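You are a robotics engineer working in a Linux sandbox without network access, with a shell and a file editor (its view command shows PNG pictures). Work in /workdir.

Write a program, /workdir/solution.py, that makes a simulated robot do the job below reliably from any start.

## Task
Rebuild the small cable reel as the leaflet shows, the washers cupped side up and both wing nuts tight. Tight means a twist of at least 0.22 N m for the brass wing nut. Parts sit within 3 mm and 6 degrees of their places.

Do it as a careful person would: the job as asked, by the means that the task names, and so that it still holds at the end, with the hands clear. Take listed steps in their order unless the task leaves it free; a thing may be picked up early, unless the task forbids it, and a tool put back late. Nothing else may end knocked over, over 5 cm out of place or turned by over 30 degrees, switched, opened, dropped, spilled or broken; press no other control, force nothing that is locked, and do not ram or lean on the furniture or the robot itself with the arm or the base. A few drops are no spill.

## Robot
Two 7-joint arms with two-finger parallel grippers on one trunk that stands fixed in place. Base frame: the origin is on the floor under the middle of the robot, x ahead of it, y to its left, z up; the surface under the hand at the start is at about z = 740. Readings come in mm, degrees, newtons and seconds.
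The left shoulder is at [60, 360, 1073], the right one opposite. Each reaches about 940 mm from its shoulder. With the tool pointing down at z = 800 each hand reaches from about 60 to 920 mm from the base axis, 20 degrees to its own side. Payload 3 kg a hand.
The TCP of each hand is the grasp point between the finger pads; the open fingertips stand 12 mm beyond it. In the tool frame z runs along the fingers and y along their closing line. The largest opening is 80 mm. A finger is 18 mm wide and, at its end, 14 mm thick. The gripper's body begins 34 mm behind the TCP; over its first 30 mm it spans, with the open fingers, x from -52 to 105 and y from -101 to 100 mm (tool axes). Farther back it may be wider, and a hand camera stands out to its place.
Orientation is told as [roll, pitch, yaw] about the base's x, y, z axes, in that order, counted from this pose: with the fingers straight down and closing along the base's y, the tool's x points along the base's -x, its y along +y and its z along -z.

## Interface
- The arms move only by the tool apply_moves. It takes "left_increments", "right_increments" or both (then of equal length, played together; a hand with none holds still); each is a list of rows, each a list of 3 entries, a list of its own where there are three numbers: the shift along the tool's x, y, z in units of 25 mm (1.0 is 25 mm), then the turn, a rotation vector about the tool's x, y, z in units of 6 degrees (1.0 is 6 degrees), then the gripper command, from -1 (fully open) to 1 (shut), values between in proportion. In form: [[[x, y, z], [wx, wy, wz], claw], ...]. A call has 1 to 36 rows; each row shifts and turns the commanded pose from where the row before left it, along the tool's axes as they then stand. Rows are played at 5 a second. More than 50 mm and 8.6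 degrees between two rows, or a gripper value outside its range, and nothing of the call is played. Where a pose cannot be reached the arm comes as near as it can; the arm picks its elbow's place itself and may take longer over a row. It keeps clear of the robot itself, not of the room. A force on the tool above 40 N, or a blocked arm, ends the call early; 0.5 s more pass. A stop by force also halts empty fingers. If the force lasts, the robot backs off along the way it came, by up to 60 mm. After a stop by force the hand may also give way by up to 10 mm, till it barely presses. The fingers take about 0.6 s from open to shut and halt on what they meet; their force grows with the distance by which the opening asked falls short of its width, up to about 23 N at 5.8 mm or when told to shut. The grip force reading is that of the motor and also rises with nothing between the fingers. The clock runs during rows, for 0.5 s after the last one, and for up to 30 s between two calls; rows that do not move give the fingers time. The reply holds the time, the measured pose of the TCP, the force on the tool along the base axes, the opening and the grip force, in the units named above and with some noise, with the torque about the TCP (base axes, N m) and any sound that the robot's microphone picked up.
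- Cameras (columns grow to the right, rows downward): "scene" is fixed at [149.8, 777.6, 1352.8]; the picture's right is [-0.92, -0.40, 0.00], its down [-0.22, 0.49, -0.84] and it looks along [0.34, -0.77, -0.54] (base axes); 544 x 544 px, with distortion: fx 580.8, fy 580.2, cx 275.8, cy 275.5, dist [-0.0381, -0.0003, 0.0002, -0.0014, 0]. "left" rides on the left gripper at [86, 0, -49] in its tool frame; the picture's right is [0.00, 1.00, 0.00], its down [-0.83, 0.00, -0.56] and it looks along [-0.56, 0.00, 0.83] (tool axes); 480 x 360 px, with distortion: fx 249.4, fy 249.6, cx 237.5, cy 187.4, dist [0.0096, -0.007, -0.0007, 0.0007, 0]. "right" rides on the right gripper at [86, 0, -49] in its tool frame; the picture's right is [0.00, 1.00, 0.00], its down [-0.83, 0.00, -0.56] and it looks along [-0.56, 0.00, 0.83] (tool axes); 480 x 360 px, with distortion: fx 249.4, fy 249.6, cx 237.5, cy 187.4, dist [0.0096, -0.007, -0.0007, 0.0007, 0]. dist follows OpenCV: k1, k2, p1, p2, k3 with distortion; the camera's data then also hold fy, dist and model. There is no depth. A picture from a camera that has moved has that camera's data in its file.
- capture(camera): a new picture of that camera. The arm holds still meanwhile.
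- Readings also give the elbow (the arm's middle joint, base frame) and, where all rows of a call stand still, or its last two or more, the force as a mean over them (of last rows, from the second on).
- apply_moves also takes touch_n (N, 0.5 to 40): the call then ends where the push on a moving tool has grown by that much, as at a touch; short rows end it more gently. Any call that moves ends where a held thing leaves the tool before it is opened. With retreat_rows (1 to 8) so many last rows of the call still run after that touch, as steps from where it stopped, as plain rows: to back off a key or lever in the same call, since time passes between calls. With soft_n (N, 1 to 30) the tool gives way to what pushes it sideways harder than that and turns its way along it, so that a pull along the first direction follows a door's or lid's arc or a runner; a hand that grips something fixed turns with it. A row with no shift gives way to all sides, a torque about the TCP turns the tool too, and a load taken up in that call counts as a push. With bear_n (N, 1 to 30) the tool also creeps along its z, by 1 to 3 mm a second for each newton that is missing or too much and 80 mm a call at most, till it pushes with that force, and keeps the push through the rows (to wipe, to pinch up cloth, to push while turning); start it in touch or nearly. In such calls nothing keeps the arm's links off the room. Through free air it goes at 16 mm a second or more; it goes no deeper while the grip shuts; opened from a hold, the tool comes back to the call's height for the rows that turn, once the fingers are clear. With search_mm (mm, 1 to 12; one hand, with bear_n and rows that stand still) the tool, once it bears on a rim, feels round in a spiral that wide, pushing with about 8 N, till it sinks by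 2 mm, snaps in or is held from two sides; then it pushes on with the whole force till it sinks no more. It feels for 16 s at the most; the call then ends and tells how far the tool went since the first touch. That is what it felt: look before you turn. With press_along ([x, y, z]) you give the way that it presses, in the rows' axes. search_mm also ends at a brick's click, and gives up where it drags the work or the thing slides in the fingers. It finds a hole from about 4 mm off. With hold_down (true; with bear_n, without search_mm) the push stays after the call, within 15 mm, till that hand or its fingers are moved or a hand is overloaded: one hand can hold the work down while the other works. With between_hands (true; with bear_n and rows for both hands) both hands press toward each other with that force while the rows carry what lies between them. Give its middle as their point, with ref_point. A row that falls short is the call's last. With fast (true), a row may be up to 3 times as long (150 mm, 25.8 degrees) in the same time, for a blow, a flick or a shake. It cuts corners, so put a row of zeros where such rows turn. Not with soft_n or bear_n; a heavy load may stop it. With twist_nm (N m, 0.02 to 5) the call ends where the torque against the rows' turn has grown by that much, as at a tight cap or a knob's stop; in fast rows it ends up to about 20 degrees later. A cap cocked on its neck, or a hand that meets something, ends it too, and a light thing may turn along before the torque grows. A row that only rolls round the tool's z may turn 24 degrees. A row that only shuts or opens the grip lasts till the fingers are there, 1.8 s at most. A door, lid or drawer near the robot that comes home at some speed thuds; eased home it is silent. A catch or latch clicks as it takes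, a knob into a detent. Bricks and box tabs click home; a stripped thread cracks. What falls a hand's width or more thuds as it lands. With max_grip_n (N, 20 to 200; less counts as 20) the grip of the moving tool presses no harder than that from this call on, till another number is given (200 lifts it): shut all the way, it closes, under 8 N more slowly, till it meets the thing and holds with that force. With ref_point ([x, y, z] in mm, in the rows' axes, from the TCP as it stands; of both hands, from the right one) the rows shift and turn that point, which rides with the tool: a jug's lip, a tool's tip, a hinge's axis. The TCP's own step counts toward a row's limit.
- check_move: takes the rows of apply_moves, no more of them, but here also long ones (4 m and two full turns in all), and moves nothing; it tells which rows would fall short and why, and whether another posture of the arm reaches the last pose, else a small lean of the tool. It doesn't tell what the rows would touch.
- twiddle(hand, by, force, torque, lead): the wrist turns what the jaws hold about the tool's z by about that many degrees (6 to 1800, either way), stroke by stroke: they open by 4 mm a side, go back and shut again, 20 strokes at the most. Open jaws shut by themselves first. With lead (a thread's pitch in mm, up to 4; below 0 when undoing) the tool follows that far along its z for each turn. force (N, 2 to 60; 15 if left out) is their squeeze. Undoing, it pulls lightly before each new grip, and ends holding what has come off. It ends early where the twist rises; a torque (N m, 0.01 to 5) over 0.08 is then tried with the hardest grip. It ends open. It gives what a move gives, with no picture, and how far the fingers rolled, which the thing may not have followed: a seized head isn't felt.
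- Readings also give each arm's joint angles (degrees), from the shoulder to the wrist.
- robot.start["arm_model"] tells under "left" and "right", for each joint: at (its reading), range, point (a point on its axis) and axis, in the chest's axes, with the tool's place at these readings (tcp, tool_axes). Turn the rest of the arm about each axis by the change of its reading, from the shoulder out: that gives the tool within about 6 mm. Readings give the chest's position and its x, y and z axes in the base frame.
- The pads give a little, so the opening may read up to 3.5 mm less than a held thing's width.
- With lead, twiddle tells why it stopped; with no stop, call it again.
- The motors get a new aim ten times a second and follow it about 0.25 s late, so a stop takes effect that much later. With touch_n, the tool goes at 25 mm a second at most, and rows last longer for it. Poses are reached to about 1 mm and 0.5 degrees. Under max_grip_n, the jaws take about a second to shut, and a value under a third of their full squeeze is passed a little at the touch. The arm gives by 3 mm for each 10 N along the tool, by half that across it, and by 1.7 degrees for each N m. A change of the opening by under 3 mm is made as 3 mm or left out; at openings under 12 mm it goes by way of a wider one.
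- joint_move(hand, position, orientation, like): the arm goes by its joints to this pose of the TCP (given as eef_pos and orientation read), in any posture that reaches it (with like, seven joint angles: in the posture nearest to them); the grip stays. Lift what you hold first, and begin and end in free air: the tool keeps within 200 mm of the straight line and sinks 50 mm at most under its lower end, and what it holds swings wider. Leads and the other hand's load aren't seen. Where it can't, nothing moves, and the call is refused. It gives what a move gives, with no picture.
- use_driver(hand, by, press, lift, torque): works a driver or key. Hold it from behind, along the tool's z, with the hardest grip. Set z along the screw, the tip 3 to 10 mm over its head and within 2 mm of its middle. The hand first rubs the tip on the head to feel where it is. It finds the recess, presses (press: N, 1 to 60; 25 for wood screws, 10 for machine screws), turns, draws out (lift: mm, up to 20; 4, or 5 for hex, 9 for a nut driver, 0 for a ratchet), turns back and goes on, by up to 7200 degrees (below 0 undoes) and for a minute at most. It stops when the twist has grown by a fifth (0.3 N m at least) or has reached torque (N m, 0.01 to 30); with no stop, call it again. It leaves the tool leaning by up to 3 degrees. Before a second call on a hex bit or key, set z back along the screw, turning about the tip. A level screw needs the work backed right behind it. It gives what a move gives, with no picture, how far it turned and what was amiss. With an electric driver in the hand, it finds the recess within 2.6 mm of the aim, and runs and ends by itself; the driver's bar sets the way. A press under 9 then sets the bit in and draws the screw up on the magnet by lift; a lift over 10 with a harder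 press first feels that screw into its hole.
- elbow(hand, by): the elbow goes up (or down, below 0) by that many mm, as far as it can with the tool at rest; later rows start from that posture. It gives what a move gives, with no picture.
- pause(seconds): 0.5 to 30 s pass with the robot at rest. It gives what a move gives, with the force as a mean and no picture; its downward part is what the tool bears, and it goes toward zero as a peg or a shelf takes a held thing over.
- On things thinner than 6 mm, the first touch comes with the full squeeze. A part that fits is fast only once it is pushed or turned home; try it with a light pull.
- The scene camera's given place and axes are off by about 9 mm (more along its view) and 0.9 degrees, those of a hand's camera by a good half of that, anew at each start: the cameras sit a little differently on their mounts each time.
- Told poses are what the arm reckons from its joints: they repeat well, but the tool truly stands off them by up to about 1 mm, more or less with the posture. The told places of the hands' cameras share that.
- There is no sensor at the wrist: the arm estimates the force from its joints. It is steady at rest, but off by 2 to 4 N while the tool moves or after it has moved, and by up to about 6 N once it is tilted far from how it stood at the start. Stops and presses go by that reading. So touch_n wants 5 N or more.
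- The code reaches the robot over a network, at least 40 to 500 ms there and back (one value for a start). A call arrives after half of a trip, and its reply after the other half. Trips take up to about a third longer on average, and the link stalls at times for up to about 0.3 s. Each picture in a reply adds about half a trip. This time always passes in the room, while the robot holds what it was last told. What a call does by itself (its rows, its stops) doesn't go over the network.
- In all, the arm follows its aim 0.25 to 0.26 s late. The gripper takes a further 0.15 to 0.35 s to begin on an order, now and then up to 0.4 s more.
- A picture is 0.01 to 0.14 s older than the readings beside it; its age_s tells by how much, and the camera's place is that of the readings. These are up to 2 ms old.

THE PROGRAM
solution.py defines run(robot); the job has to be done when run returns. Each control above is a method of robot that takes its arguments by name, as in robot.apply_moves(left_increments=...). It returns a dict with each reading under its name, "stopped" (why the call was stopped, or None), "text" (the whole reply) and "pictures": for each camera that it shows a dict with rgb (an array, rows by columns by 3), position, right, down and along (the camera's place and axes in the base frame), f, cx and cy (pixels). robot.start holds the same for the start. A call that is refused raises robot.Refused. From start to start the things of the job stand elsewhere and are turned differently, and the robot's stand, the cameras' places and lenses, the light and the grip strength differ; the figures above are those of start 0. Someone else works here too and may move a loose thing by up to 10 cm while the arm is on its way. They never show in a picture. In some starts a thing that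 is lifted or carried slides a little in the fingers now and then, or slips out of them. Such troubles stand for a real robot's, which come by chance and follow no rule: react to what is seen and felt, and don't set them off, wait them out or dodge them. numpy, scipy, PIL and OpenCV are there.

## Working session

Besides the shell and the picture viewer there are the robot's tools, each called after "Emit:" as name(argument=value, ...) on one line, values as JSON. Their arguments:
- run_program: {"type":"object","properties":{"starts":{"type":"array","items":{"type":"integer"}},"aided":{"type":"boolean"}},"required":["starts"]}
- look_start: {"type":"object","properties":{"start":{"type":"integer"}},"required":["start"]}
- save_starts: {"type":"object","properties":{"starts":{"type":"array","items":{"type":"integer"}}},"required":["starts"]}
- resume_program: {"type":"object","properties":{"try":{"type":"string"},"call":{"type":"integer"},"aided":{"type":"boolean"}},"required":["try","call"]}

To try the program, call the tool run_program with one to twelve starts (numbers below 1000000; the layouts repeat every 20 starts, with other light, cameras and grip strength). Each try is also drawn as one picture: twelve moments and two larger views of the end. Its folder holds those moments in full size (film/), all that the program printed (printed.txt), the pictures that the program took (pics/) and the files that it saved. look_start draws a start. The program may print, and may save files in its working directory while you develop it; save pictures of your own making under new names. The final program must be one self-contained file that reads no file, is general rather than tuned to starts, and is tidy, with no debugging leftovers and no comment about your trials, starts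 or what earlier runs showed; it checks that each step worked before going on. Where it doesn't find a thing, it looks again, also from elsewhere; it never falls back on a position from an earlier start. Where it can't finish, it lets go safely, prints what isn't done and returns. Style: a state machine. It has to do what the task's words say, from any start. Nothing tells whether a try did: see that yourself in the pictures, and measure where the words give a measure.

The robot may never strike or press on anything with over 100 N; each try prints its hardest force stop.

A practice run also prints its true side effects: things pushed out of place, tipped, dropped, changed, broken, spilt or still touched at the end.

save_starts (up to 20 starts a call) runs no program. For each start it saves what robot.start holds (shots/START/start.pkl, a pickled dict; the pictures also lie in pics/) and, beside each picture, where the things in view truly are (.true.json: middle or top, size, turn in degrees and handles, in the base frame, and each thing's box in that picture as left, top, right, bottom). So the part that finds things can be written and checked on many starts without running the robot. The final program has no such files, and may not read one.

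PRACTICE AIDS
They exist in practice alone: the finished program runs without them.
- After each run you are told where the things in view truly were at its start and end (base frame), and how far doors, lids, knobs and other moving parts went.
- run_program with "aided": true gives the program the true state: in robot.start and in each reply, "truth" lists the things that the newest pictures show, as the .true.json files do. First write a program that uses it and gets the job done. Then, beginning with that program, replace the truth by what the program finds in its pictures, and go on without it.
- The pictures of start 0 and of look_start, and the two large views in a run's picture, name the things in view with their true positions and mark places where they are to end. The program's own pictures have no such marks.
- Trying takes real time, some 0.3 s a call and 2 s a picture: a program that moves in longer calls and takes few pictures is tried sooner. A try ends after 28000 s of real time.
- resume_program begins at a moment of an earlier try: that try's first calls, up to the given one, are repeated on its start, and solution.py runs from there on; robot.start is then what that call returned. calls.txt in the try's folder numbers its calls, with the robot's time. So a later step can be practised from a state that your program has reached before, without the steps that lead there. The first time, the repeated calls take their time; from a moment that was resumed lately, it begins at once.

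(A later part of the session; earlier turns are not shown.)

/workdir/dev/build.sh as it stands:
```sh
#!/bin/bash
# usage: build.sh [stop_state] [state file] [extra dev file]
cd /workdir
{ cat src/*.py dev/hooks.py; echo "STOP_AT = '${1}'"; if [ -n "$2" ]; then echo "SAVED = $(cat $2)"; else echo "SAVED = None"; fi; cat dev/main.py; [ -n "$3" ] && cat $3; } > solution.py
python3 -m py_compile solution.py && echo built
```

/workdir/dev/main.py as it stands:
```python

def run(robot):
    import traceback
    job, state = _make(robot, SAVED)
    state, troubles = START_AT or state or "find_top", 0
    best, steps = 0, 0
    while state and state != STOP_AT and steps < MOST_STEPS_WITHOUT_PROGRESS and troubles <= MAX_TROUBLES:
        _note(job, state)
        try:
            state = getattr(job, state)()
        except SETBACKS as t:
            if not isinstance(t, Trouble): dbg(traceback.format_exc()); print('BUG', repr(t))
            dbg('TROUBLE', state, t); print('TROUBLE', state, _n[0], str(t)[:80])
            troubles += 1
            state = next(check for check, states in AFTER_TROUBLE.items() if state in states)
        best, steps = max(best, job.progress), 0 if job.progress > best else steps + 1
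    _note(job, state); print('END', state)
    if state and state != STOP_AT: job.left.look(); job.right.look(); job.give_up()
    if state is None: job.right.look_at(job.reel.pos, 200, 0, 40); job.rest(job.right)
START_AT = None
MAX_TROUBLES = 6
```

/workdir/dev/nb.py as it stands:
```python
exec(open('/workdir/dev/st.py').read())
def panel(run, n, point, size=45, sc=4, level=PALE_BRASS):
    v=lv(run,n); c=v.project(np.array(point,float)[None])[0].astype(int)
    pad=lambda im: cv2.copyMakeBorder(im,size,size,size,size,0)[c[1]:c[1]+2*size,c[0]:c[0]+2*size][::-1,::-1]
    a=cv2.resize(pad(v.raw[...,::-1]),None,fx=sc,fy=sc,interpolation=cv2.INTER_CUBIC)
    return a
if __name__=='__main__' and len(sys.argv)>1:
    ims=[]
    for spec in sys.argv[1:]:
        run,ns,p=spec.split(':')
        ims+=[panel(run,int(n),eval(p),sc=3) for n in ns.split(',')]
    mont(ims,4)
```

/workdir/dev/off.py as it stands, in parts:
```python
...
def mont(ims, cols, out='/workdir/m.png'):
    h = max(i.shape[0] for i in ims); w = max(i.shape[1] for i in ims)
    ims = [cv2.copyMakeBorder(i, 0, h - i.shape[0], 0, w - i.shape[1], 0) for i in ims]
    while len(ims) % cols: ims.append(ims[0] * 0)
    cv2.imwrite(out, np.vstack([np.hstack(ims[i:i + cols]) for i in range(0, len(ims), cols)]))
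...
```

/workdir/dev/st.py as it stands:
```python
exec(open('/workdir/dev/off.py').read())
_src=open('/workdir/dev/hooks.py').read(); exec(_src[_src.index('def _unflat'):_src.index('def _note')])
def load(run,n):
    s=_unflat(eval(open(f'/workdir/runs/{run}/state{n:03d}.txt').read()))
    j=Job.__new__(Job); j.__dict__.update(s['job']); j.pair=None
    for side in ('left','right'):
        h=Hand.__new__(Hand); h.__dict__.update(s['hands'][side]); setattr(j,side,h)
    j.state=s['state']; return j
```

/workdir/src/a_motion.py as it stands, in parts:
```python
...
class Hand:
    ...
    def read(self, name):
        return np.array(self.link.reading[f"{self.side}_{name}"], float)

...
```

```bash
cd /workdir; ls runs/047_start19/v*.pkl | sed -n 28,48p | xargs -n1 basename | tr '\n' ' '; python3 - <<'E'
exec(open('/workdir/dev/nb.py').read().split("if __name__")[0])
run='047_start19'
ims=[panel(run,n,p,size=60,sc=3) for n,p in ((264,(508,-421,781)),(273,(657,-375,792)),(275,(657,-375,792)),(291,(621,-337,792)),(327,(618,-332,792)))]
mont(ims,5)
E
sed -n '/STATE lay_nut after call 263/,/STATE take_nut after call 271/p' runs/047_start19/log.txt | cut -c1-200
```

```text
v259.pkl v264.pkl v273.pkl v275.pkl v277.pkl v282.pkl v291.pkl v293.pkl v295.pkl v300.pkl v309.pkl v311.pkl v313.pkl v318.pkl v327.pkl v329.pkl v331.pkl v336.pkl v345.pkl v347.pkl v349.pkl STATE lay_nut after call 263
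   #264 capture right
   NEW 264 brass wing nut [ 508. -421.  781.] 104.0 90
  put 0.03 [ 661.93 -375.06  799.95] [  0.84   0.   -40.  ] 516.58 3.53
  check every row is in reach
   #266 t484.0 apply r n21 p[661.2,-374.8,848.8] o[-0.1,0.3,-39.9] F[-0.3,-0.5,-2.1] T[-0.12,-0.02,0.26] g14.8/30.7 j[30,33,-33,115,27,40,21] e[280,-282,1302] 
   #267 t485.2 apply r n3 p[661.0,-375.0,848.9] o[0.8,-0.1,-39.8] F[-0.2,-0.1,-1.7] T[-0.02,0.07,0.13] g14.8/31.3 j[30,32,-32,115,28,39,20] e[278,-284,1304] 
   #268 t487.0 apply r n6 p[661.9,-375.5,817.7] o[0.9,0.4,-40.3] F[-0.1,0.1,-0.9] T[-0.18,0.18,0.23] g14.8/30.8 j[28,36,-30,114,30,37,18] e[294,-282,1287] 
   #269 t490.4 apply r n14 p[662.4,-375.1,798.9] o[0.8,0.0,-39.8] F[0.1,0.9,1.4] T[-0.2,0.16,0.47] g14.8/31.2 j[27,38,-28,114,32,35,18] e[302,-280,1277] {'touch_n': 5.0}
  down [ 0.47 -0.04 -1.05]
   #270 t491.6 apply r n1 p[662.5,-375.6,798.9] o[0.8,0.0,-39.8] F[-0.2,0.6,1.5] T[-0.2,0.14,0.46] g31.9/0.1 j[27,38,-28,114,31,35,17] e[303,-281,1277] 
   #271 t493.4 apply r n6 p[662.2,-375.3,858.6] o[0.9,-0.1,-39.9] F[-1.2,0.9,-1.7] T[-0.33,-0.09,0.14] g31.9/0.1 j[30,31,-32,115,26,40,21] e[274,-287,1308] 
STATE take_nut after call 271
```

View /workdir/m.png

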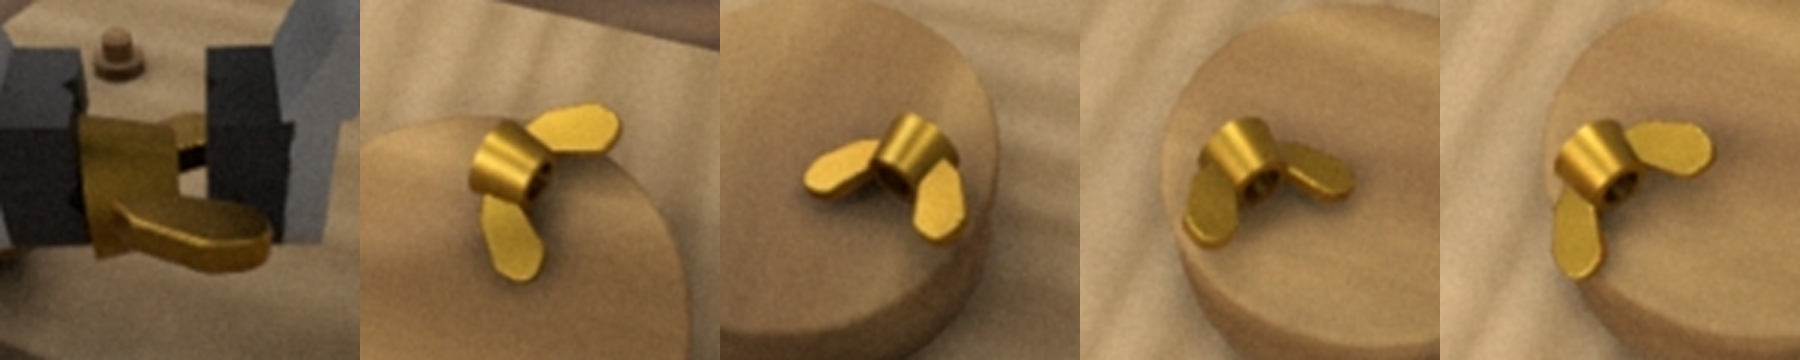

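```bash
cd /workdir; dev/build.sh
```

```text
built
```

Emit:
run_program(starts=[40,43,44,46,49,52,53,54,55,58,42,48], aided=true)

```text
start 40: the program ran to its end; ended at 1460 s after 774 calls; force stops 0; side effects: none; picture: runs/048_start40/film.png
truly, at the start (base frame, mm): bolted reel flange middle [456.0, 15.0, 803.0], turned 46.0 degrees; reel stave middle [390.0, 363.0, 801.0], turned 5.0 degrees; reel stave middle [395.0, 295.0, 801.0], turned 5.0 degrees; reel stave middle [401.0, 227.0, 801.0], turned 5.0 degrees; reel stave middle [509.0, 373.0, 801.0], turned 5.0 degrees; reel stave middle [515.0, 306.0, 801.0], turned 5.0 degrees; reel stave middle [521.0, 238.0, 801.0], turned 5.0 degrees; loose reel flange middle [477.0, -260.0, 790.0], turned -90.0 degrees; cupped washer middle [320.0, -178.0, 761.0], turned -90.0 degrees; cupped washer middle [320.0, -230.0, 761.0], turned -90.0 degrees; brass wing nut middle [370.0, -338.0, 757.0], turned 139.0 degrees; brass wing nut middle [320.0, -340.0, 762.0], turned 0.0 degrees; stave board middle [455.0, 300.0, 750.0], turned -85.0 degrees; flange board middle [432.0, -260.0, 762.0], turned -90.0 degrees; leaflet middle [741.0, 79.0, 873.0], turned -93.0 degrees
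truly, at the end (base frame, mm): bolted reel flange middle [457.0, 34.0, 803.0], turned 43.0 degrees; reel stave middle [470.0, -23.0, 797.0], turned -77.0 degrees; reel stave middle [402.0, 50.0, 797.0], turned -17.0 degrees; reel stave middle [500.0, 73.0, 797.0], turned -137.0 degrees; reel stave middle [513.0, 16.0, 797.0], turned 163.0 degrees; reel stave middle [415.0, -6.0, 797.0], turned 44.0 degrees; reel stave middle [444.0, 90.0, 797.0], turned -77.0 degrees; loose reel flange middle [457.0, 34.0, 843.0], turned -137.0 degrees; cupped washer middle [433.0, 10.0, 851.0], turned -114.0 degrees; cupped washer middle [482.0, 57.0, 851.0], turned -109.0 degrees; brass wing nut middle [482.0, 57.0, 861.0], turned -76.0 degrees; brass wing nut middle [433.0, 10.0, 861.0], turned -13.0 degrees; flange board middle [432.0, -260.0, 762.0], turned -90.0 degrees; stave board middle [455.0, 300.0, 750.0], turned -85.0 degrees; leaflet middle [741.0, 79.0, 873.0], turned -93.0 degrees
The reel is rebuilt and both wing nuts are tight.
END None

start 43: the program ran to its end; ended at 1298 s after 750 calls; force stops 0; side effects: none; picture: runs/048_start43/film.png
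truly, at the start (base frame, mm): bolted reel flange middle [615.0, 16.0, 803.0], turned -177.0 degrees; reel stave middle [580.0, 351.0, 801.0], turned 13.0 degrees; reel stave middle [596.0, 285.0, 801.0], turned 13.0 degrees; reel stave middle [612.0, 219.0, 801.0], turned 13.0 degrees; reel stave middle [697.0, 379.0, 801.0], turned 13.0 degrees; reel stave middle [713.0, 313.0, 801.0], turned 13.0 degrees; reel stave middle [729.0, 247.0, 801.0], turned 13.0 degrees; loose reel flange middle [679.0, -261.0, 790.0], turned -90.0 degrees; cupped washer middle [522.0, -180.0, 761.0], turned -90.0 degrees; cupped washer middle [522.0, -232.0, 761.0], turned -90.0 degrees; brass wing nut middle [522.0, -288.0, 762.0], turned 0.0 degrees; brass wing nut middle [651.0, -377.0, 748.0], turned 158.0 degrees; stave board middle [655.0, 299.0, 750.0], turned -77.0 degrees; flange board middle [634.0, -262.0, 762.0], turned -90.0 degrees
truly, at the end (base frame, mm): bolted reel flange middle [632.0, 26.0, 803.0], turned 168.0 degrees; reel stave middle [593.0, -16.0, 797.0], turned -132.0 degrees; reel stave middle [614.0, 82.0, 797.0], turned -72.0 degrees; reel stave middle [688.0, 14.0, 797.0], turned 168.0 degrees; reel stave middle [649.0, -28.0, 797.0], turned -72.0 degrees; reel stave middle [575.0, 39.0, 797.0], turned -12.0 degrees; reel stave middle [671.0, 70.0, 797.0], turned -132.0 degrees; loose reel flange middle [632.0, 27.0, 843.0], turned 168.0 degrees; cupped washer middle [599.0, 34.0, 851.0], turned -122.0 degrees; cupped washer middle [665.0, 20.0, 851.0], turned -116.0 degrees; brass wing nut middle [665.0, 19.0, 861.0], turned -85.0 degrees; brass wing nut middle [598.0, 33.0, 861.0], turned 130.0 degrees; flange board middle [634.0, -262.0, 762.0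], turned -90.0 degrees; stave board middle [655.0, 299.0, 750.0], turned -77.0 degrees
TROUBLE lay_nut 196 the right hand did not get through: stopped in row 5 (right hand): the held thin
The reel is rebuilt and both wing nuts are tight.
END None

start 44: the program ran to its end; ended at 1435 s after 778 calls; force stops 0; side effects: none; picture: runs/048_start44/film.png
truly, at the start (base frame, mm): bolted reel flange middle [661.0, 43.0, 803.0], turned -59.0 degrees; reel stave middle [564.0, 389.0, 801.0], turned 8.0 degrees; reel stave middle [574.0, 322.0, 801.0], turned 8.0 degrees; reel stave middle [583.0, 254.0, 801.0], turned 8.0 degrees; reel stave middle [683.0, 406.0, 801.0], turned 8.0 degrees; reel stave middle [692.0, 339.0, 801.0], turned 8.0 degrees; reel stave middle [702.0, 271.0, 801.0], turned 8.0 degrees; loose reel flange middle [659.0, -265.0, 790.0], turned -88.0 degrees; cupped washer middle [501.0, -241.0, 761.0], turned -88.0 degrees; brass wing nut middle [496.0, -373.0, 757.0], turned 47.0 degrees; brass wing nut middle [559.0, -339.0, 757.0], turned 29.0 degrees; flange board middle [614.0, -267.0, 762.0], turned -88.0 degrees; stave board middle [633.0, 330.0, 750.0], turned -82.0 degrees
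truly, at the end (base frame, mm): bolted reel flange middle [662.0, 50.0, 803.0], turned -76.0 degrees; reel stave middle [606.0, 65.0, 797.0], turned -15.0 degrees; reel stave middle [704.0, 90.0, 797.0], turned -136.0 degrees; reel stave middle [676.0, -6.0, 797.0], turned -76.0 degrees; reel stave middle [621.0, 9.0, 797.0], turned 44.0 degrees; reel stave middle [648.0, 106.0, 797.0], turned -76.0 degrees; reel stave middle [718.0, 34.0, 797.0], turned 164.0 degrees; loose reel flange middle [662.0, 50.0, 843.0], turned -76.0 degrees; cupped washer middle [653.0, 82.0, 851.0], turned -124.0 degrees; cupped washer middle [670.0, 18.0, 851.0], turned -117.0 degrees; brass wing nut middle [654.0, 83.0, 861.0], turned -85.0 degrees; brass wing nut middle [670.0, 17.0, 861.0], turned -53.0 degrees; flange board middle [614.0, -266.0, 762.0], turned -88.0 degrees; stave board middle [633.0, 330.0, 750.0], turned -82.0 degrees
The reel is rebuilt and both wing nuts are tight.
END None

start 46: the program ran to its end; ended at 1298 s after 746 calls; force stops 0; side effects: none; picture: runs/048_start46/film.png
truly, at the start (base frame, mm): bolted reel flange middle [463.0, -34.0, 803.0], turned 68.0 degrees; reel stave middle [453.0, 315.0, 801.0], turned -2.0 degrees; reel stave middle [451.0, 247.0, 801.0], turned -2.0 degrees; reel stave middle [449.0, 179.0, 801.0], turned -2.0 degrees; reel stave middle [573.0, 311.0, 801.0], turned -2.0 degrees; reel stave middle [571.0, 243.0, 801.0], turned -2.0 degrees; reel stave middle [568.0, 176.0, 801.0], turned -2.0 degrees; loose reel flange middle [527.0, -310.0, 790.0], turned -90.0 degrees; cupped washer middle [370.0, -228.0, 761.0], turned -90.0 degrees; cupped washer middle [370.0, -280.0, 761.0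], turned -90.0 degrees; brass wing nut middle [370.0, -336.0, 762.0], turned 0.0 degrees; brass wing nut middle [390.0, -391.0, 757.0], turned 128.0 degrees; stave board middle [511.0, 245.0, 750.0], turned -92.0 degrees; flange board middle [482.0, -310.0, 762.0], turned -90.0 degrees; leaflet middle [788.0, 3.0, 873.0], turned -89.0 degrees
truly, at the end (base frame, mm): bolted reel flange middle [462.0, -40.0, 803.0], turned 60.0 degrees; reel stave middle [491.0, -90.0, 797.0], turned 120.0 degrees; reel stave middle [403.0, -40.0, 797.0], turned 0.0 degrees; reel stave middle [490.0, 10.0, 797.0], turned -120.0 degrees; reel stave middle [519.0, -40.0, 797.0], turned 180.0 degrees; reel stave middle [432.0, -90.0, 797.0], turned -120.0 degrees; reel stave middle [432.0, 10.0, 797.0], turned -60.0 degrees; loose reel flange middle [461.0, -40.0, 843.0], turned -120.0 degrees; cupped washer middle [445.0, -69.0, 851.0], turned -116.0 degrees; cupped washer middle [478.0, -10.0, 851.0], turned -104.0 degrees; brass wing nut middle [478.0, -11.0, 861.0], turned -85.0 degrees; brass wing nut middle [445.0, -70.0, 861.0], turned -25.0 degrees; flange board middle [483.0, -312.0, 762.0], turned -90.0 degrees; stave board middle [511.0, 245.0, 750.0], turned -92.0 degrees
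TROUBLE set_washer 182 the washer is not to be seen in the fingers
The reel is rebuilt and both wing nuts are tight.
END None

start 49: the program ran to its end; ended at 1344 s after 853 calls; force stops 1, the hardest at 40 N; side effects: none; picture: runs/048_start49/film.png
truly, at the start (base frame, mm): bolted reel flange middle [430.0, 15.0, 803.0], turned 177.0 degrees; reel stave middle [384.0, 395.0, 801.0], turned -7.0 degrees; reel stave middle [376.0, 327.0, 801.0], turned -7.0 degrees; reel stave middle [368.0, 260.0, 801.0], turned -7.0 degrees; reel stave middle [504.0, 381.0, 801.0], turned -7.0 degrees; reel stave middle [495.0, 313.0, 801.0], turned -7.0 degrees; reel stave middle [487.0, 246.0, 801.0], turned -7.0 degrees; loose reel flange middle [469.0, -263.0, 790.0], turned -79.0 degrees; cupped washer middle [300.0, -212.0, 761.0], turned -79.0 degrees; cupped washer middle [310.0, -263.0, 761.0], turned -79.0 degrees; brass wing nut middle [331.0, -352.0, 757.0], turned -70.0 degrees; brass wing nut middle [395.0, -373.0, 757.0], turned -55.0 degrees; stave board middle [436.0, 320.0, 750.0], turned -97.0 degrees; leaflet middle [738.0, 150.0, 873.0], turned -95.0 degrees; flange board middle [425.0, -272.0, 762.0], turned -79.0 degrees
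truly, at the end (base frame, mm): bolted reel flange middle [421.0, 13.0, 803.0], turned 174.0 degrees; reel stave middle [444.0, -41.0, 797.0], turned -66.0 degrees; reel stave middle [363.0, 19.0, 797.0], turned -6.0 degrees; reel stave middle [455.0, 60.0, 797.0], turned -126.0 degrees; reel stave middle [387.0, -34.0, 797.0], turned -126.0 degrees; reel stave middle [397.0, 66.0, 797.0], turned -66.0 degrees; reel stave middle [478.0, 6.0, 797.0], turned 173.0 degrees; loose reel flange middle [420.0, 13.0, 843.0], turned -6.0 degrees; cupped washer middle [387.0, 16.0, 851.0], turned -98.0 degrees; cupped washer middle [454.0, 9.0, 851.0], turned -87.0 degrees; brass wing nut middle [387.0, 17.0, 861.0], turned -71.0 degrees; brass wing nut middle [455.0, 9.0, 861.0], turned -9.0 degrees; stave board middle [436.0, 320.0, 750.0], turned -97.0 degrees; flange board middle [426.0, -272.0, 762.0], turned -79.0 degrees; leaflet middle [738.0, 150.0, 873.0], turned -95.0 degrees
TROUBLE run_down 689 the right hand did not get through: stopped in row 2 (right hand): the force on 
The reel is rebuilt and both wing nuts are tight.
END None

start 52: the program ran to its end; ended at 1635 s after 852 calls; force stops 0; side effects: none; picture: runs/048_start52/film.png
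truly, at the start (base frame, mm): bolted reel flange middle [425.0, 27.0, 803.0], turned 19.0 degrees; reel stave middle [431.0, 363.0, 801.0], turned 8.0 degrees; reel stave middle [440.0, 295.0, 801.0], turned 8.0 degrees; reel stave middle [450.0, 228.0, 801.0], turned 8.0 degrees; reel stave middle [550.0, 379.0, 801.0], turned 8.0 degrees; reel stave middle [559.0, 312.0, 801.0], turned 8.0 degrees; reel stave middle [569.0, 245.0, 801.0], turned 8.0 degrees; loose reel flange middle [564.0, -256.0, 790.0], turned -88.0 degrees; cupped washer middle [404.0, -179.0, 761.0], turned -88.0 degrees; cupped washer middle [406.0, -231.0, 761.0], turned -88.0 degrees; brass wing nut middle [461.0, -317.0, 757.0], turned -77.0 degrees; brass wing nut middle [425.0, -365.0, 757.0], turned -104.0 degrees; stave board middle [500.0, 304.0, 750.0], turned -82.0 degrees; flange board middle [519.0, -257.0, 762.0], turned -88.0 degrees; leaflet middle [806.0, -10.0, 873.0], turned -85.0 degrees
truly, at the end (base frame, mm): bolted reel flange middle [429.0, 41.0, 803.0], turned 12.0 degrees; reel stave middle [412.0, -14.0, 797.0], turned -108.0 degrees; reel stave middle [389.0, 84.0, 797.0], turned -48.0 degrees; reel stave middle [485.0, 54.0, 797.0], turned -167.0 degrees; reel stave middle [468.0, -2.0, 797.0], turned 133.0 degrees; reel stave middle [372.0, 29.0, 797.0], turned 13.0 degrees; reel stave middle [446.0, 96.0, 797.0], turned -107.0 degrees; loose reel flange middle [429.0, 41.0, 843.0], turned -167.0 degrees; cupped washer middle [396.0, 34.0, 851.0], turned -107.0 degrees; cupped washer middle [462.0, 49.0, 851.0], turned -100.0 degrees; brass wing nut middle [462.0, 48.0, 861.0], turned -71.0 degrees; brass wing nut middle [396.0, 34.0, 861.0], turned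 -14.0 degrees; flange board middle [519.0, -258.0, 762.0], turned -88.0 degrees; stave board middle [500.0, 304.0, 750.0], turned -82.0 degrees
TROUBLE set_stave 90 the left hand did not get through: stopped in row 7 (left hand): the held thing 
TROUBLE fetch_stave 115 the left hand did not get through: stopped in row 4 (left hand): the held thing 
The reel is rebuilt and both wing nuts are tight.
END None

start 53: the program ran to its end; ended at 1154 s after 733 calls; force stops 0; side effects: none; picture: runs/048_start53/film.png
truly, at the start (base frame, mm): bolted reel flange middle [541.0, 10.0, 803.0], turned -174.0 degrees; reel stave middle [504.0, 387.0, 801.0], turned -3.0 degrees; reel stave middle [501.0, 319.0, 801.0], turned -3.0 degrees; reel stave middle [498.0, 251.0, 801.0], turned -3.0 degrees; reel stave middle [624.0, 382.0, 801.0], turned -3.0 degrees; reel stave middle [621.0, 314.0, 801.0], turned -3.0 degrees; reel stave middle [618.0, 246.0, 801.0], turned -3.0 degrees; loose reel flange middle [578.0, -236.0, 790.0], turned -85.0 degrees; cupped washer middle [414.0, -167.0, 761.0], turned -85.0 degrees; cupped washer middle [419.0, -219.0, 761.0], turned -85.0 degrees; brass wing nut middle [423.0, -275.0, 762.0], turned 5.0 degrees; brass wing nut middle [428.0, -329.0, 762.0], turned 5.0 degrees; stave board middle [561.0, 317.0, 750.0], turned -93.0 degrees; flange board middle [533.0, -240.0, 762.0], turned -85.0 degrees; leaflet middle [820.0, -41.0, 873.0], turned -86.0 degrees
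truly, at the end (base frame, mm): bolted reel flange middle [551.0, 19.0, 803.0], turned 178.0 degrees; reel stave middle [521.0, -30.0, 797.0], turned -122.0 degrees; reel stave middle [523.0, 70.0, 797.0], turned -62.0 degrees; reel stave middle [609.0, 17.0, 797.0], turned 178.0 degrees; reel stave middle [578.0, -32.0, 797.0], turned -62.0 degrees; reel stave middle [493.0, 20.0, 797.0], turned -2.0 degrees; reel stave middle [582.0, 68.0, 797.0], turned -122.0 degrees; loose reel flange middle [551.0, 19.0, 843.0], turned 178.0 degrees; cupped washer middle [518.0, 20.0, 851.0], turned -115.0 degrees; cupped washer middle [585.0, 19.0, 851.0], turned -106.0 degrees; brass wing nut middle [585.0, 18.0, 861.0], turned -76.0 degrees; brass wing nut middle [517.0, 20.0, 861.0], turned -45.0 degrees; flange board middle [533.0, -240.0, 762.0], turned -85.0 degrees; stave board middle [561.0, 317.0, 750.0], turned -93.0 degrees
The reel is rebuilt and both wing nuts are tight.
END None

start 54: the program ran to its end; ended at 199 s after 109 calls; force stops 0; side effects: none; picture: runs/048_start54/film.png
truly, at the start (base frame, mm): bolted reel flange middle [620.0, -7.0, 803.0], turned -171.0 degrees; reel stave middle [560.0, 320.0, 801.0], turned 2.0 degrees; reel stave middle [563.0, 252.0, 801.0], turned 2.0 degrees; reel stave middle [566.0, 184.0, 801.0], turned 2.0 degrees; reel stave middle [680.0, 324.0, 801.0], turned 2.0 degrees; reel stave middle [683.0, 256.0, 801.0], turned 2.0 degrees; reel stave middle [686.0, 188.0, 801.0], turned 2.0 degrees; loose reel flange middle [670.0, -259.0, 790.0], turned -90.0 degrees; cupped washer middle [513.0, -178.0, 761.0], turned -90.0 degrees; cupped washer middle [513.0, -230.0, 761.0],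 turned -90.0 degrees; brass wing nut middle [560.0, -293.0, 757.0], turned -76.0 degrees; brass wing nut middle [513.0, -340.0, 762.0], turned 0.0 degrees; stave board middle [623.0, 254.0, 750.0], turned -88.0 degrees; flange board middle [625.0, -259.0, 762.0], turned -90.0 degrees; leaflet middle [944.0, -114.0, 873.0], turned -79.0 degrees
truly, at the end (base frame, mm): bolted reel flange middle [620.0, -7.0, 803.0], turned -171.0 degrees; reel stave middle [560.0, 320.0, 801.0], turned 2.0 degrees; reel stave middle [582.0, 37.0, 797.0], turned -51.0 degrees; reel stave middle [677.0, 2.0, 797.0], turned -171.0 degrees; reel stave middle [680.0, 324.0, 801.0], turned 2.0 degrees; reel stave middle [622.0, 266.0, 800.0], turned -55.0 degrees; reel stave middle [640.0, 47.0, 797.0], turned -111.0 degrees; loose reel flange middle [670.0, -259.0, 790.0], turned -90.0 degrees; cupped washer middle [513.0, -178.0, 761.0], turned -90.0 degrees; cupped washer middle [513.0, -230.0, 761.0], turned -90.0 degrees; brass wing nut middle [560.0, -293.0, 757.0], turned -76.0 degrees; brass wing nut middle [513.0, -340.0, 762.0], turned 0.0 degrees; flange board middle [625.0, -259.0, 762.0], turned -90.0 degrees; stave board middle [623.0, 254.0, 750.0], turned -88.0 degrees
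TROUBLE take_stave 74 the left hand did not get through: stopped in row 4 (left hand): the held thing 
TROUBLE set_stave 79 the left hand did not get through: out of reach
TROUBLE check_staves 82 the left hand did not get through: out of reach
TROUBLE check_staves 85 the left hand did not get through: out of reach
TROUBLE check_staves 88 the left hand did not get through: out of reach
TROUBLE check_staves 91 the left hand did not get through: out of reach
TROUBLE check_staves 94 the left hand did not get through: out of reach
END check_staves
Not done: 3 stave(s) to set, 1 top flange to put on, 2 washer(s) to lay, 2 wing nut(s) to tighten, 1 last check to pass

start 55: the program ran to its end; ended at 1677 s after 831 calls; force stops 2, the hardest at 70 N; side effects: none; picture: runs/048_start55/film.png
truly, at the start (base frame, mm): bolted reel flange middle [454.0, -19.0, 803.0], turned 108.0 degrees; reel stave middle [364.0, 325.0, 801.0], turned 0.0 degrees; reel stave middle [364.0, 257.0, 801.0], turned 0.0 degrees; reel stave middle [365.0, 189.0, 801.0], turned 0.0 degrees; reel stave middle [484.0, 326.0, 801.0], turned 0.0 degrees; reel stave middle [484.0, 258.0, 801.0], turned 0.0 degrees; reel stave middle [485.0, 190.0, 801.0], turned 0.0 degrees; loose reel flange middle [506.0, -303.0, 790.0], turned -97.0 degrees; cupped washer middle [361.0, -201.0, 761.0], turned -97.0 degrees; cupped washer middle [354.0, -253.0, 761.0], turned -97.0 degrees; brass wing nut middle [369.0, -405.0, 748.0], turned 80.0 degrees; brass wing nut middle [418.0, -393.0, 757.0], turned 8.0 degrees; stave board middle [424.0, 258.0, 750.0], turned -90.0 degrees; leaflet middle [755.0, -31.0, 873.0], turned -91.0 degrees; flange board middle [461.0, -297.0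, 762.0], turned -97.0 degrees
truly, at the end (base frame, mm): bolted reel flange middle [451.0, -13.0, 803.0], turned 100.0 degrees; reel stave middle [406.0, -50.0, 797.0], turned 40.0 degrees; reel stave middle [441.0, 44.0, 797.0], turned -80.0 degrees; reel stave middle [505.0, -33.0, 797.0], turned 160.0 degrees; reel stave middle [396.0, 7.0, 797.0], turned -21.0 degrees; reel stave middle [495.0, 24.0, 797.0], turned -140.0 degrees; reel stave middle [460.0, -70.0, 797.0], turned -80.0 degrees; loose reel flange middle [451.0, -13.0, 843.0], turned -80.0 degrees; cupped washer middle [444.0, 20.0, 851.0], turned -120.0 degrees; cupped washer middle [457.0, -47.0, 851.0], turned -114.0 degrees; brass wing nut middle [445.0, 20.0, 861.0], turned -90.0 degrees; brass wing nut middle [457.0, -47.0, 861.0], turned -19.0 degrees; flange board middle [461.0, -297.0, 762.0], turned -97.0 degrees; stave board middle [424.0, 258.0, 750.0], turned -90.0 degrees; leaflet middle [755.0, -31.0, 873.0], turned -91.0 degrees
TROUBLE take_nut 473 the fingers are 18 mm apart, not 10 mm
TROUBLE run_down 692 the right hand did not get through: stopped in row 3 (right hand): the force on 
The reel is rebuilt and both wing nuts are tight.
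END None

start 58: the program ran to its end; ended at 1312 s after 804 calls; force stops 0; side effects: none; picture: runs/048_start58/film.png
truly, at the start (base frame, mm): bolted reel flange middle [483.0, -88.0, 803.0], turned 31.0 degrees; reel stave middle [359.0, 265.0, 801.0], turned 3.0 degrees; reel stave middle [363.0, 197.0, 801.0], turned 3.0 degrees; reel stave middle [366.0, 129.0, 801.0], turned 3.0 degrees; reel stave middle [479.0, 271.0, 801.0], turned 3.0 degrees; reel stave middle [482.0, 203.0, 801.0], turned 3.0 degrees; reel stave middle [486.0, 135.0, 801.0], turned 3.0 degrees; loose reel flange middle [475.0, -367.0, 790.0], turned -94.0 degrees; cupped washer middle [325.0, -274.0, 761.0], turned -94.0 degrees; cupped washer middle [321.0, -326.0, 761.0], turned -94.0 degrees; brass wing nut middle [439.0, -481.0, 748.0], turned -166.0 degrees; brass wing nut middle [338.0, -437.0, 757.0], turned 30.0 degrees; flange board middle [431.0, -364.0, 762.0], turned -94.0 degrees; leaflet middle [756.0, 10.0, 873.0], turned -96.0 degrees; stave board middle [423.0, 200.0, 750.0], turned -87.0 degrees
truly, at the end (base frame, mm): bolted reel flange middle [484.0, -87.0, 803.0], turned 29.0 degrees; reel stave middle [533.0, -117.0, 797.0], turned 149.0 degrees; reel stave middle [434.0, -115.0, 797.0], turned 29.0 degrees; reel stave middle [485.0, -29.0, 797.0], turned -91.0 degrees; reel stave middle [483.0, -145.0, 797.0], turned -91.0 degrees; reel stave middle [434.0, -57.0, 797.0], turned -31.0 degrees; reel stave middle [535.0, -59.0, 797.0], turned -151.0 degrees; loose reel flange middle [484.0, -87.0, 843.0], turned -151.0 degrees; flange board middle [431.0, -363.0, 762.0], turned -94.0 degrees; stave board middle [423.0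, 200.0, 750.0], turned -87.0 degrees
The reel is rebuilt and both wing nuts are tight.
END None

start 42: the program ran to its end; ended at 1202 s after 776 calls; force stops 0; side effects: none; picture: runs/048_start42/film.png
truly, at the start (base frame, mm): bolted reel flange middle [451.0, 83.0, 803.0], turned -68.0 degrees; reel stave middle [422.0, 444.0, 801.0], turned 7.0 degrees; reel stave middle [430.0, 377.0, 801.0], turned 7.0 degrees; reel stave middle [438.0, 309.0, 801.0], turned 7.0 degrees; reel stave middle [541.0, 459.0, 801.0], turned 7.0 degrees; reel stave middle [549.0, 391.0, 801.0], turned 7.0 degrees; reel stave middle [557.0, 324.0, 801.0], turned 7.0 degrees; loose reel flange middle [543.0, -191.0, 790.0], turned -88.0 degrees; cupped washer middle [382.0, -115.0, 761.0], turned -88.0 degrees; cupped washer middle [385.0, -167.0, 761.0], turned -88.0 degrees; brass wing nut middle [387.0, -223.0, 762.0], turned 2.0 degrees; brass wing nut middle [442.0, -306.0, 757.0], turned -26.0 degrees; flange board middle [498.0, -192.0, 762.0], turned -88.0 degrees; stave board middle [489.0, 384.0, 750.0], turned -83.0 degrees; leaflet middle [770.0, 56.0, 873.0], turned -88.0 degrees
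truly, at the end (base frame, mm): bolted reel flange middle [454.0, 88.0, 803.0], turned -77.0 degrees; reel stave middle [398.0, 104.0, 797.0], turned -17.0 degrees; reel stave middle [497.0, 128.0, 797.0], turned -137.0 degrees; reel stave middle [467.0, 32.0, 797.0], turned -76.0 degrees; reel stave middle [412.0, 48.0, 797.0], turned 43.0 degrees; reel stave middle [441.0, 144.0, 797.0], turned -76.0 degrees; reel stave middle [510.0, 72.0, 797.0], turned 163.0 degrees; loose reel flange middle [454.0, 88.0, 843.0], turned -77.0 degrees; cupped washer middle [446.0, 120.0, 851.0], turned -114.0 degrees; cupped washer middle [462.0, 55.0, 851.0], turned -108.0 degrees; brass wing nut middle [446.0, 121.0, 861.0], turned -64.0 degrees; brass wing nut middle [462.0, 55.0, 861.0], turned -29.0 degrees; stave board middle [489.0, 384.0, 750.0], turned -83.0 degrees; flange board middle [498.0, -193.0, 762.0], turned -88.0 degrees; leaflet middle [770.0, 56.0, 873.0], turned -88.0 degrees
The reel is rebuilt and both wing nuts are tight.
END None

start 48: the program ran to its end; ended at 1490 s after 800 calls; force stops 0; side effects: none; picture: runs/048_start48/film.png
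truly, at the start (base frame, mm): bolted reel flange middle [460.0, 69.0, 803.0], turned -46.0 degrees; reel stave middle [421.0, 420.0, 801.0], turned 2.0 degrees; reel stave middle [424.0, 353.0, 801.0], turned 2.0 degrees; reel stave middle [426.0, 285.0, 801.0], turned 2.0 degrees; reel stave middle [541.0, 425.0, 801.0], turned 2.0 degrees; reel stave middle [544.0, 357.0, 801.0], turned 2.0 degrees; reel stave middle [546.0, 289.0, 801.0], turned 2.0 degrees; loose reel flange middle [514.0, -201.0, 790.0], turned -90.0 degrees; cupped washer middle [356.0, -120.0, 761.0], turned -90.0 degrees; cupped washer middle [357.0, -172.0, 761.0], turned -90.0 degrees; brass wing nut middle [409.0, -249.0, 757.0], turned 86.0 degrees; brass wing nut middle [368.0, -311.0, 757.0], turned 67.0 degrees; stave board middle [484.0, 355.0, 750.0], turned -88.0 degrees; flange board middle [469.0, -201.0, 762.0], turned -90.0 degrees; leaflet middle [798.0, 111.0, 873.0], turned -85.0 degrees
truly, at the end (base frame, mm): bolted reel flange middle [461.0, 81.0, 803.0], turned -54.0 degrees; reel stave middle [403.0, 74.0, 797.0], turned 7.0 degrees; reel stave middle [484.0, 134.0, 797.0], turned -113.0 degrees; reel stave middle [495.0, 34.0, 797.0], turned 127.0 degrees; reel stave middle [438.0, 28.0, 797.0], turned -113.0 degrees; reel stave middle [427.0, 127.0, 797.0], turned -54.0 degrees; reel stave middle [519.0, 87.0, 797.0], turned -173.0 degrees; loose reel flange middle [461.0, 81.0, 843.0], turned -53.0 degrees; cupped washer middle [440.0, 108.0, 851.0], turned -118.0 degrees; cupped washer middle [480.0, 53.0, 851.0], turned -113.0 degrees; brass wing nut middle [481.0, 53.0, 861.0], turned -26.0 degrees; brass wing nut middle [441.0, 108.0, 861.0], turned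 -63.0 degrees; stave board middle [484.0, 355.0, 750.0], turned -88.0 degrees; flange board middle [469.0, -201.0, 762.0], turned -90.0 degrees; leaflet middle [798.0, 111.0, 873.0], turned -85.0 degrees
The reel is rebuilt and both wing nuts are tight.
END None
```

```bash
cd /workdir; sed -n '/STATE take_stave after call 6[0-9]/,$p' runs/048_start54/log.txt | cut -c1-250 | head -52
```

```text
STATE take_stave after call 68
   #69 t132.7 apply l n11 p[678.2,257.6,889.4] o[-0.2,0.5,2.4] F[0.6,-0.3,2.0] T[-0.14,0.0,0.05] g54.3/0.0 j[33,29,-25,109,17,46,1] e[263,270,1312] 
   #70 capture left
  stave seen [-0.56  0.45 -0.33] 0.06 0.85
   #71 t134.7 apply l n5 p[678.9,256.8,866.7] o[0.1,0.1,2.4] F[0.3,1.5,2.2] T[-0.29,-0.02,0.11] g54.3/0.0 j[32,32,-24,109,18,43,0] e[272,266,1303] 
   #72 t136.6 apply l n6 p[678.8,256.7,840.2] o[0.2,0.1,2.4] F[-0.9,-0.7,1.0] T[0.04,-0.01,-0.01] g54.3/0.0 j[31,34,-23,109,20,40,-1] e[283,262,1290] {'touch_n': 8.0}
   #73 t138.3 apply l n1 p[679.1,256.9,840.4] o[0.1,-0.4,2.4] F[-4.1,-0.6,1.4] T[0.15,-0.47,-0.02] g45.3/25.2 j[31,34,-23,110,20,40,-1] e[282,262,1291] 
   #74 t139.6 apply l n4 p[679.0,256.9,856.8] o[0.1,-0.5,2.4] F[-3.3,-0.8,-3.1] T[0.05,-0.37,-0.01] g35.4/0.0 j[32,32,-24,110,19,41,0] e[276,265,1299] 
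      >> stopped in row 4 (left hand): the held thing left the tool; the commanded pose is now the measured one
TROUBLE take_stave the left hand did not get through: stopped in row 4 (left hand): the held thing left the tool; the commanded pose is now the measured one
STATE check_staves after call 74
   #75 t140.8 apply l n3 p[679.0,256.9,856.7] o[0.1,-0.5,2.4] F[-3.3,-1.0,-3.1] T[0.05,-0.37,0.0] g27.0/24.7 j[32,32,-24,110,19,41,0] e[276,265,1299] 
   #76 t143.7 apply l n11 p[678.6,256.9,980.6] o[0.1,-0.5,2.4] F[-1.2,0.2,-1.2] T[-0.13,-0.14,-0.04] g27.0/24.9 j[34,21,-27,107,11,54,5] e[230,290,1343] 
   #77 t150.2 apply l n29 p[569.3,-163.1,1010.6] o[6.5,28.4,172.7] F[22.5,23.6,18.3] T[-2.46,2.04,0.77] g27.0/24.6 j[44,25,3,102,-28,30,-121] e[207,214,1325] 
   #78 capture left
  reel located (array([-0.68, -0.46,  0.31]), 0.09368672651172005)
STATE set_stave after call 78
   #79 t152.2 apply l n27 p[560.4,-154.5,1008.3] o[6.3,26.1,-173.6] F[0.6,25.8,15.9] T[-3.24,0.6,-0.8] g27.0/25.0 j[48,24,0,101,-29,37,-107] e[198,208,1327] 
      >> left hand out of reach, approached as far as the arm can: row 3 (row 3: the arm would meet the other arm; short by 5.0 mm and 7.0 degrees)
TROUBLE set_stave the left hand did not get through: out of reach
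STATE check_staves after call 79
   #80 t153.5 apply l n3 p[560.5,-154.5,1008.2] o[6.3,26.1,-173.6] F[0.7,25.8,16.0] T[-3.29,0.59,-0.81] g27.0/24.5 j[48,24,0,101,-29,37,-107] e[198,208,1327] 
   #81 t154.5 apply l n2 p[560.5,-154.5,1008.2] o[6.3,26.1,-173.6] F[0.7,25.8,16.0] T[-3.27,0.59,-0.81] g27.0/25.1 j[48,24,0,101,-29,37,-107] e[198,208,1327] 
   #82 t155.4 apply l n8 p[560.5,-154.5,1008.2] o[6.3,26.1,-173.6] F[0.7,25.6,16.1] T[-3.27,0.6,-0.81] g27.0/24.7 j[48,24,0,101,-29,37,-107] e[198,208,1327] 
      >> left hand out of reach, approached as far as the arm can: row 1 (row 1: the arm would meet the other arm; short by 23.0 mm and 0.0 degrees)
TROUBLE check_staves the left hand did not get through: out of reach
STATE check_staves after call 82
   #83 t156.7 apply l n3 p[560.5,-154.5,1008.2] o[6.3,26.1,-173.6] F[0.7,25.6,16.0] T[-3.27,0.59,-0.8] g27.0/25.3 j[48,24,0,101,-29,37,-107] e[198,208,1327] 
   #84 t157.7 apply l n2 p[560.5,-154.5,1008.2] o[6.3,26.1,-173.6] F[0.7,25.7,16.0] T[-3.26,0.58,-0.78] g27.0/24.8 j[48,24,0,101,-29,37,-107] e[198,208,1327] 
   #85 t158.6 apply l n8 p[560.5,-154.5,1008.2] o[6.3,26.1,-173.6] F[0.8,25.6,16.0] T[-3.25,0.6,-0.78] g27.0/25.0 j[48,24,0,101,-29,37,-107] e[198,208,1327] 
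      >> left hand out of reach, approached as far as the arm can: row 1 (row 1: the arm would meet the other arm; short by 23.0 mm and 0.0 degrees)
TROUBLE check_staves the left hand did not get through: out of reach
STATE check_staves after call 85
   #86 t159.9 apply l n3 p[560.5,-154.5,1008.2] o[6.3,26.1,-173.6] F[0.7,25.7,16.1] T[-3.26,0.59,-0.81] g27.0/24.8 j[48,24,0,101,-29,37,-107] e[198,208,1327] 
   #87 t160.9 apply l n2 p[560.5,-154.5,1008.2] o[6.3,26.1,-173.6] F[0.7,25.6,16.0] T[-3.25,0.59,-0.79] g27.0/24.5 j[48,24,0,101,-29,37,-107] e[198,208,1327] 
   #88 t161.8 apply l n8 p[560.5,-154.5,1008.2] o[6.3,26.1,-173.6] F[0.6,25.6,16.0] T[-3.27,0.59,-0.79] g27.0/25.4 j[48,24,0,101,-29,37,-107] e[198,208,1327] 
      >> left hand out of reach, approached as far as the arm can: row 1 (row 1: the arm would meet the other arm; short by 23.0 mm and 0.0 degrees)
TROUBLE check_staves the left hand did not get through: out of reach
STATE check_staves after call 88
   #89 t163.1 apply l n3 p[560.5,-154.5,1008.2] o[6.3,26.1,-173.6] F[0.7,25.6,16.0] T[-3.24,0.57,-0.79] g27.0/25.3 j[48,24,0,101,-29,37,-107] e[198,208,1327] 
   #90 t164.1 apply l n2 p[560.5,-154.5,1008.2] o[6.3,26.1,-173.6] F[0.6,25.5,15.9] T[-3.23,0.59,-0.8] g27.0/24.9 j[48,24,0,101,-29,37,-107] e[198,208,1327] 
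   #91 t165.0 apply l n8 p[560.5,-154.5,1008.2] o[6.3,26.1,-173.6] F[0.6,25.5,15.9] T[-3.25,0.57,-0.78] g27.0/24.7 j[48,24,0,101,-29,37,-107] e[198,208,1327] 
      >> left hand out of reach, approached as far as the arm can: row 1 (row 1: the arm would meet the other arm; short by 23.0 mm and 0.0 degrees)
TROUBLE check_staves the left hand did not get through: out of reach
STATE check_staves after call 91
   #92 t166.3 apply l n3 p[560.5,-154.5,1008.2] o[6.3,26.1,-173.6] F[0.6,25.7,15.9] T[-3.26,0.56,-0.79] g27.0/25.0 j[48,24,0,101,-29,37,-107] e[198,208,1327] 
   #93 t167.3 apply l n2 p[560.5,-154.5,1008.2] o[6.3,26.1,-173.6] F[0.7,25.6,15.9] T[-3.25,0.57,-0.8] g27.0/24.5 j[48,24,0,101,-29,37,-107] e[198,208,1327] 
   #94 t168.2 apply l n8 p[560.5,-154.5,1008.2] o[6.3,26.1,-173.6] F[0.6,25.7,16.0] T[-3.27,0.56,-0.79] g27.0/25.5 j[48,24,0,101,-29,37,-107] e[198,208,1327] 
      >> left hand out of reach, approached as far as the arm can: row 1 (row 1: the arm would meet the other arm; short by 23.0 mm and 0.0 degrees)
TROUBLE check_staves the left hand did not get through: out of reach
STATE check_staves after call 94
   #95 capture left
```

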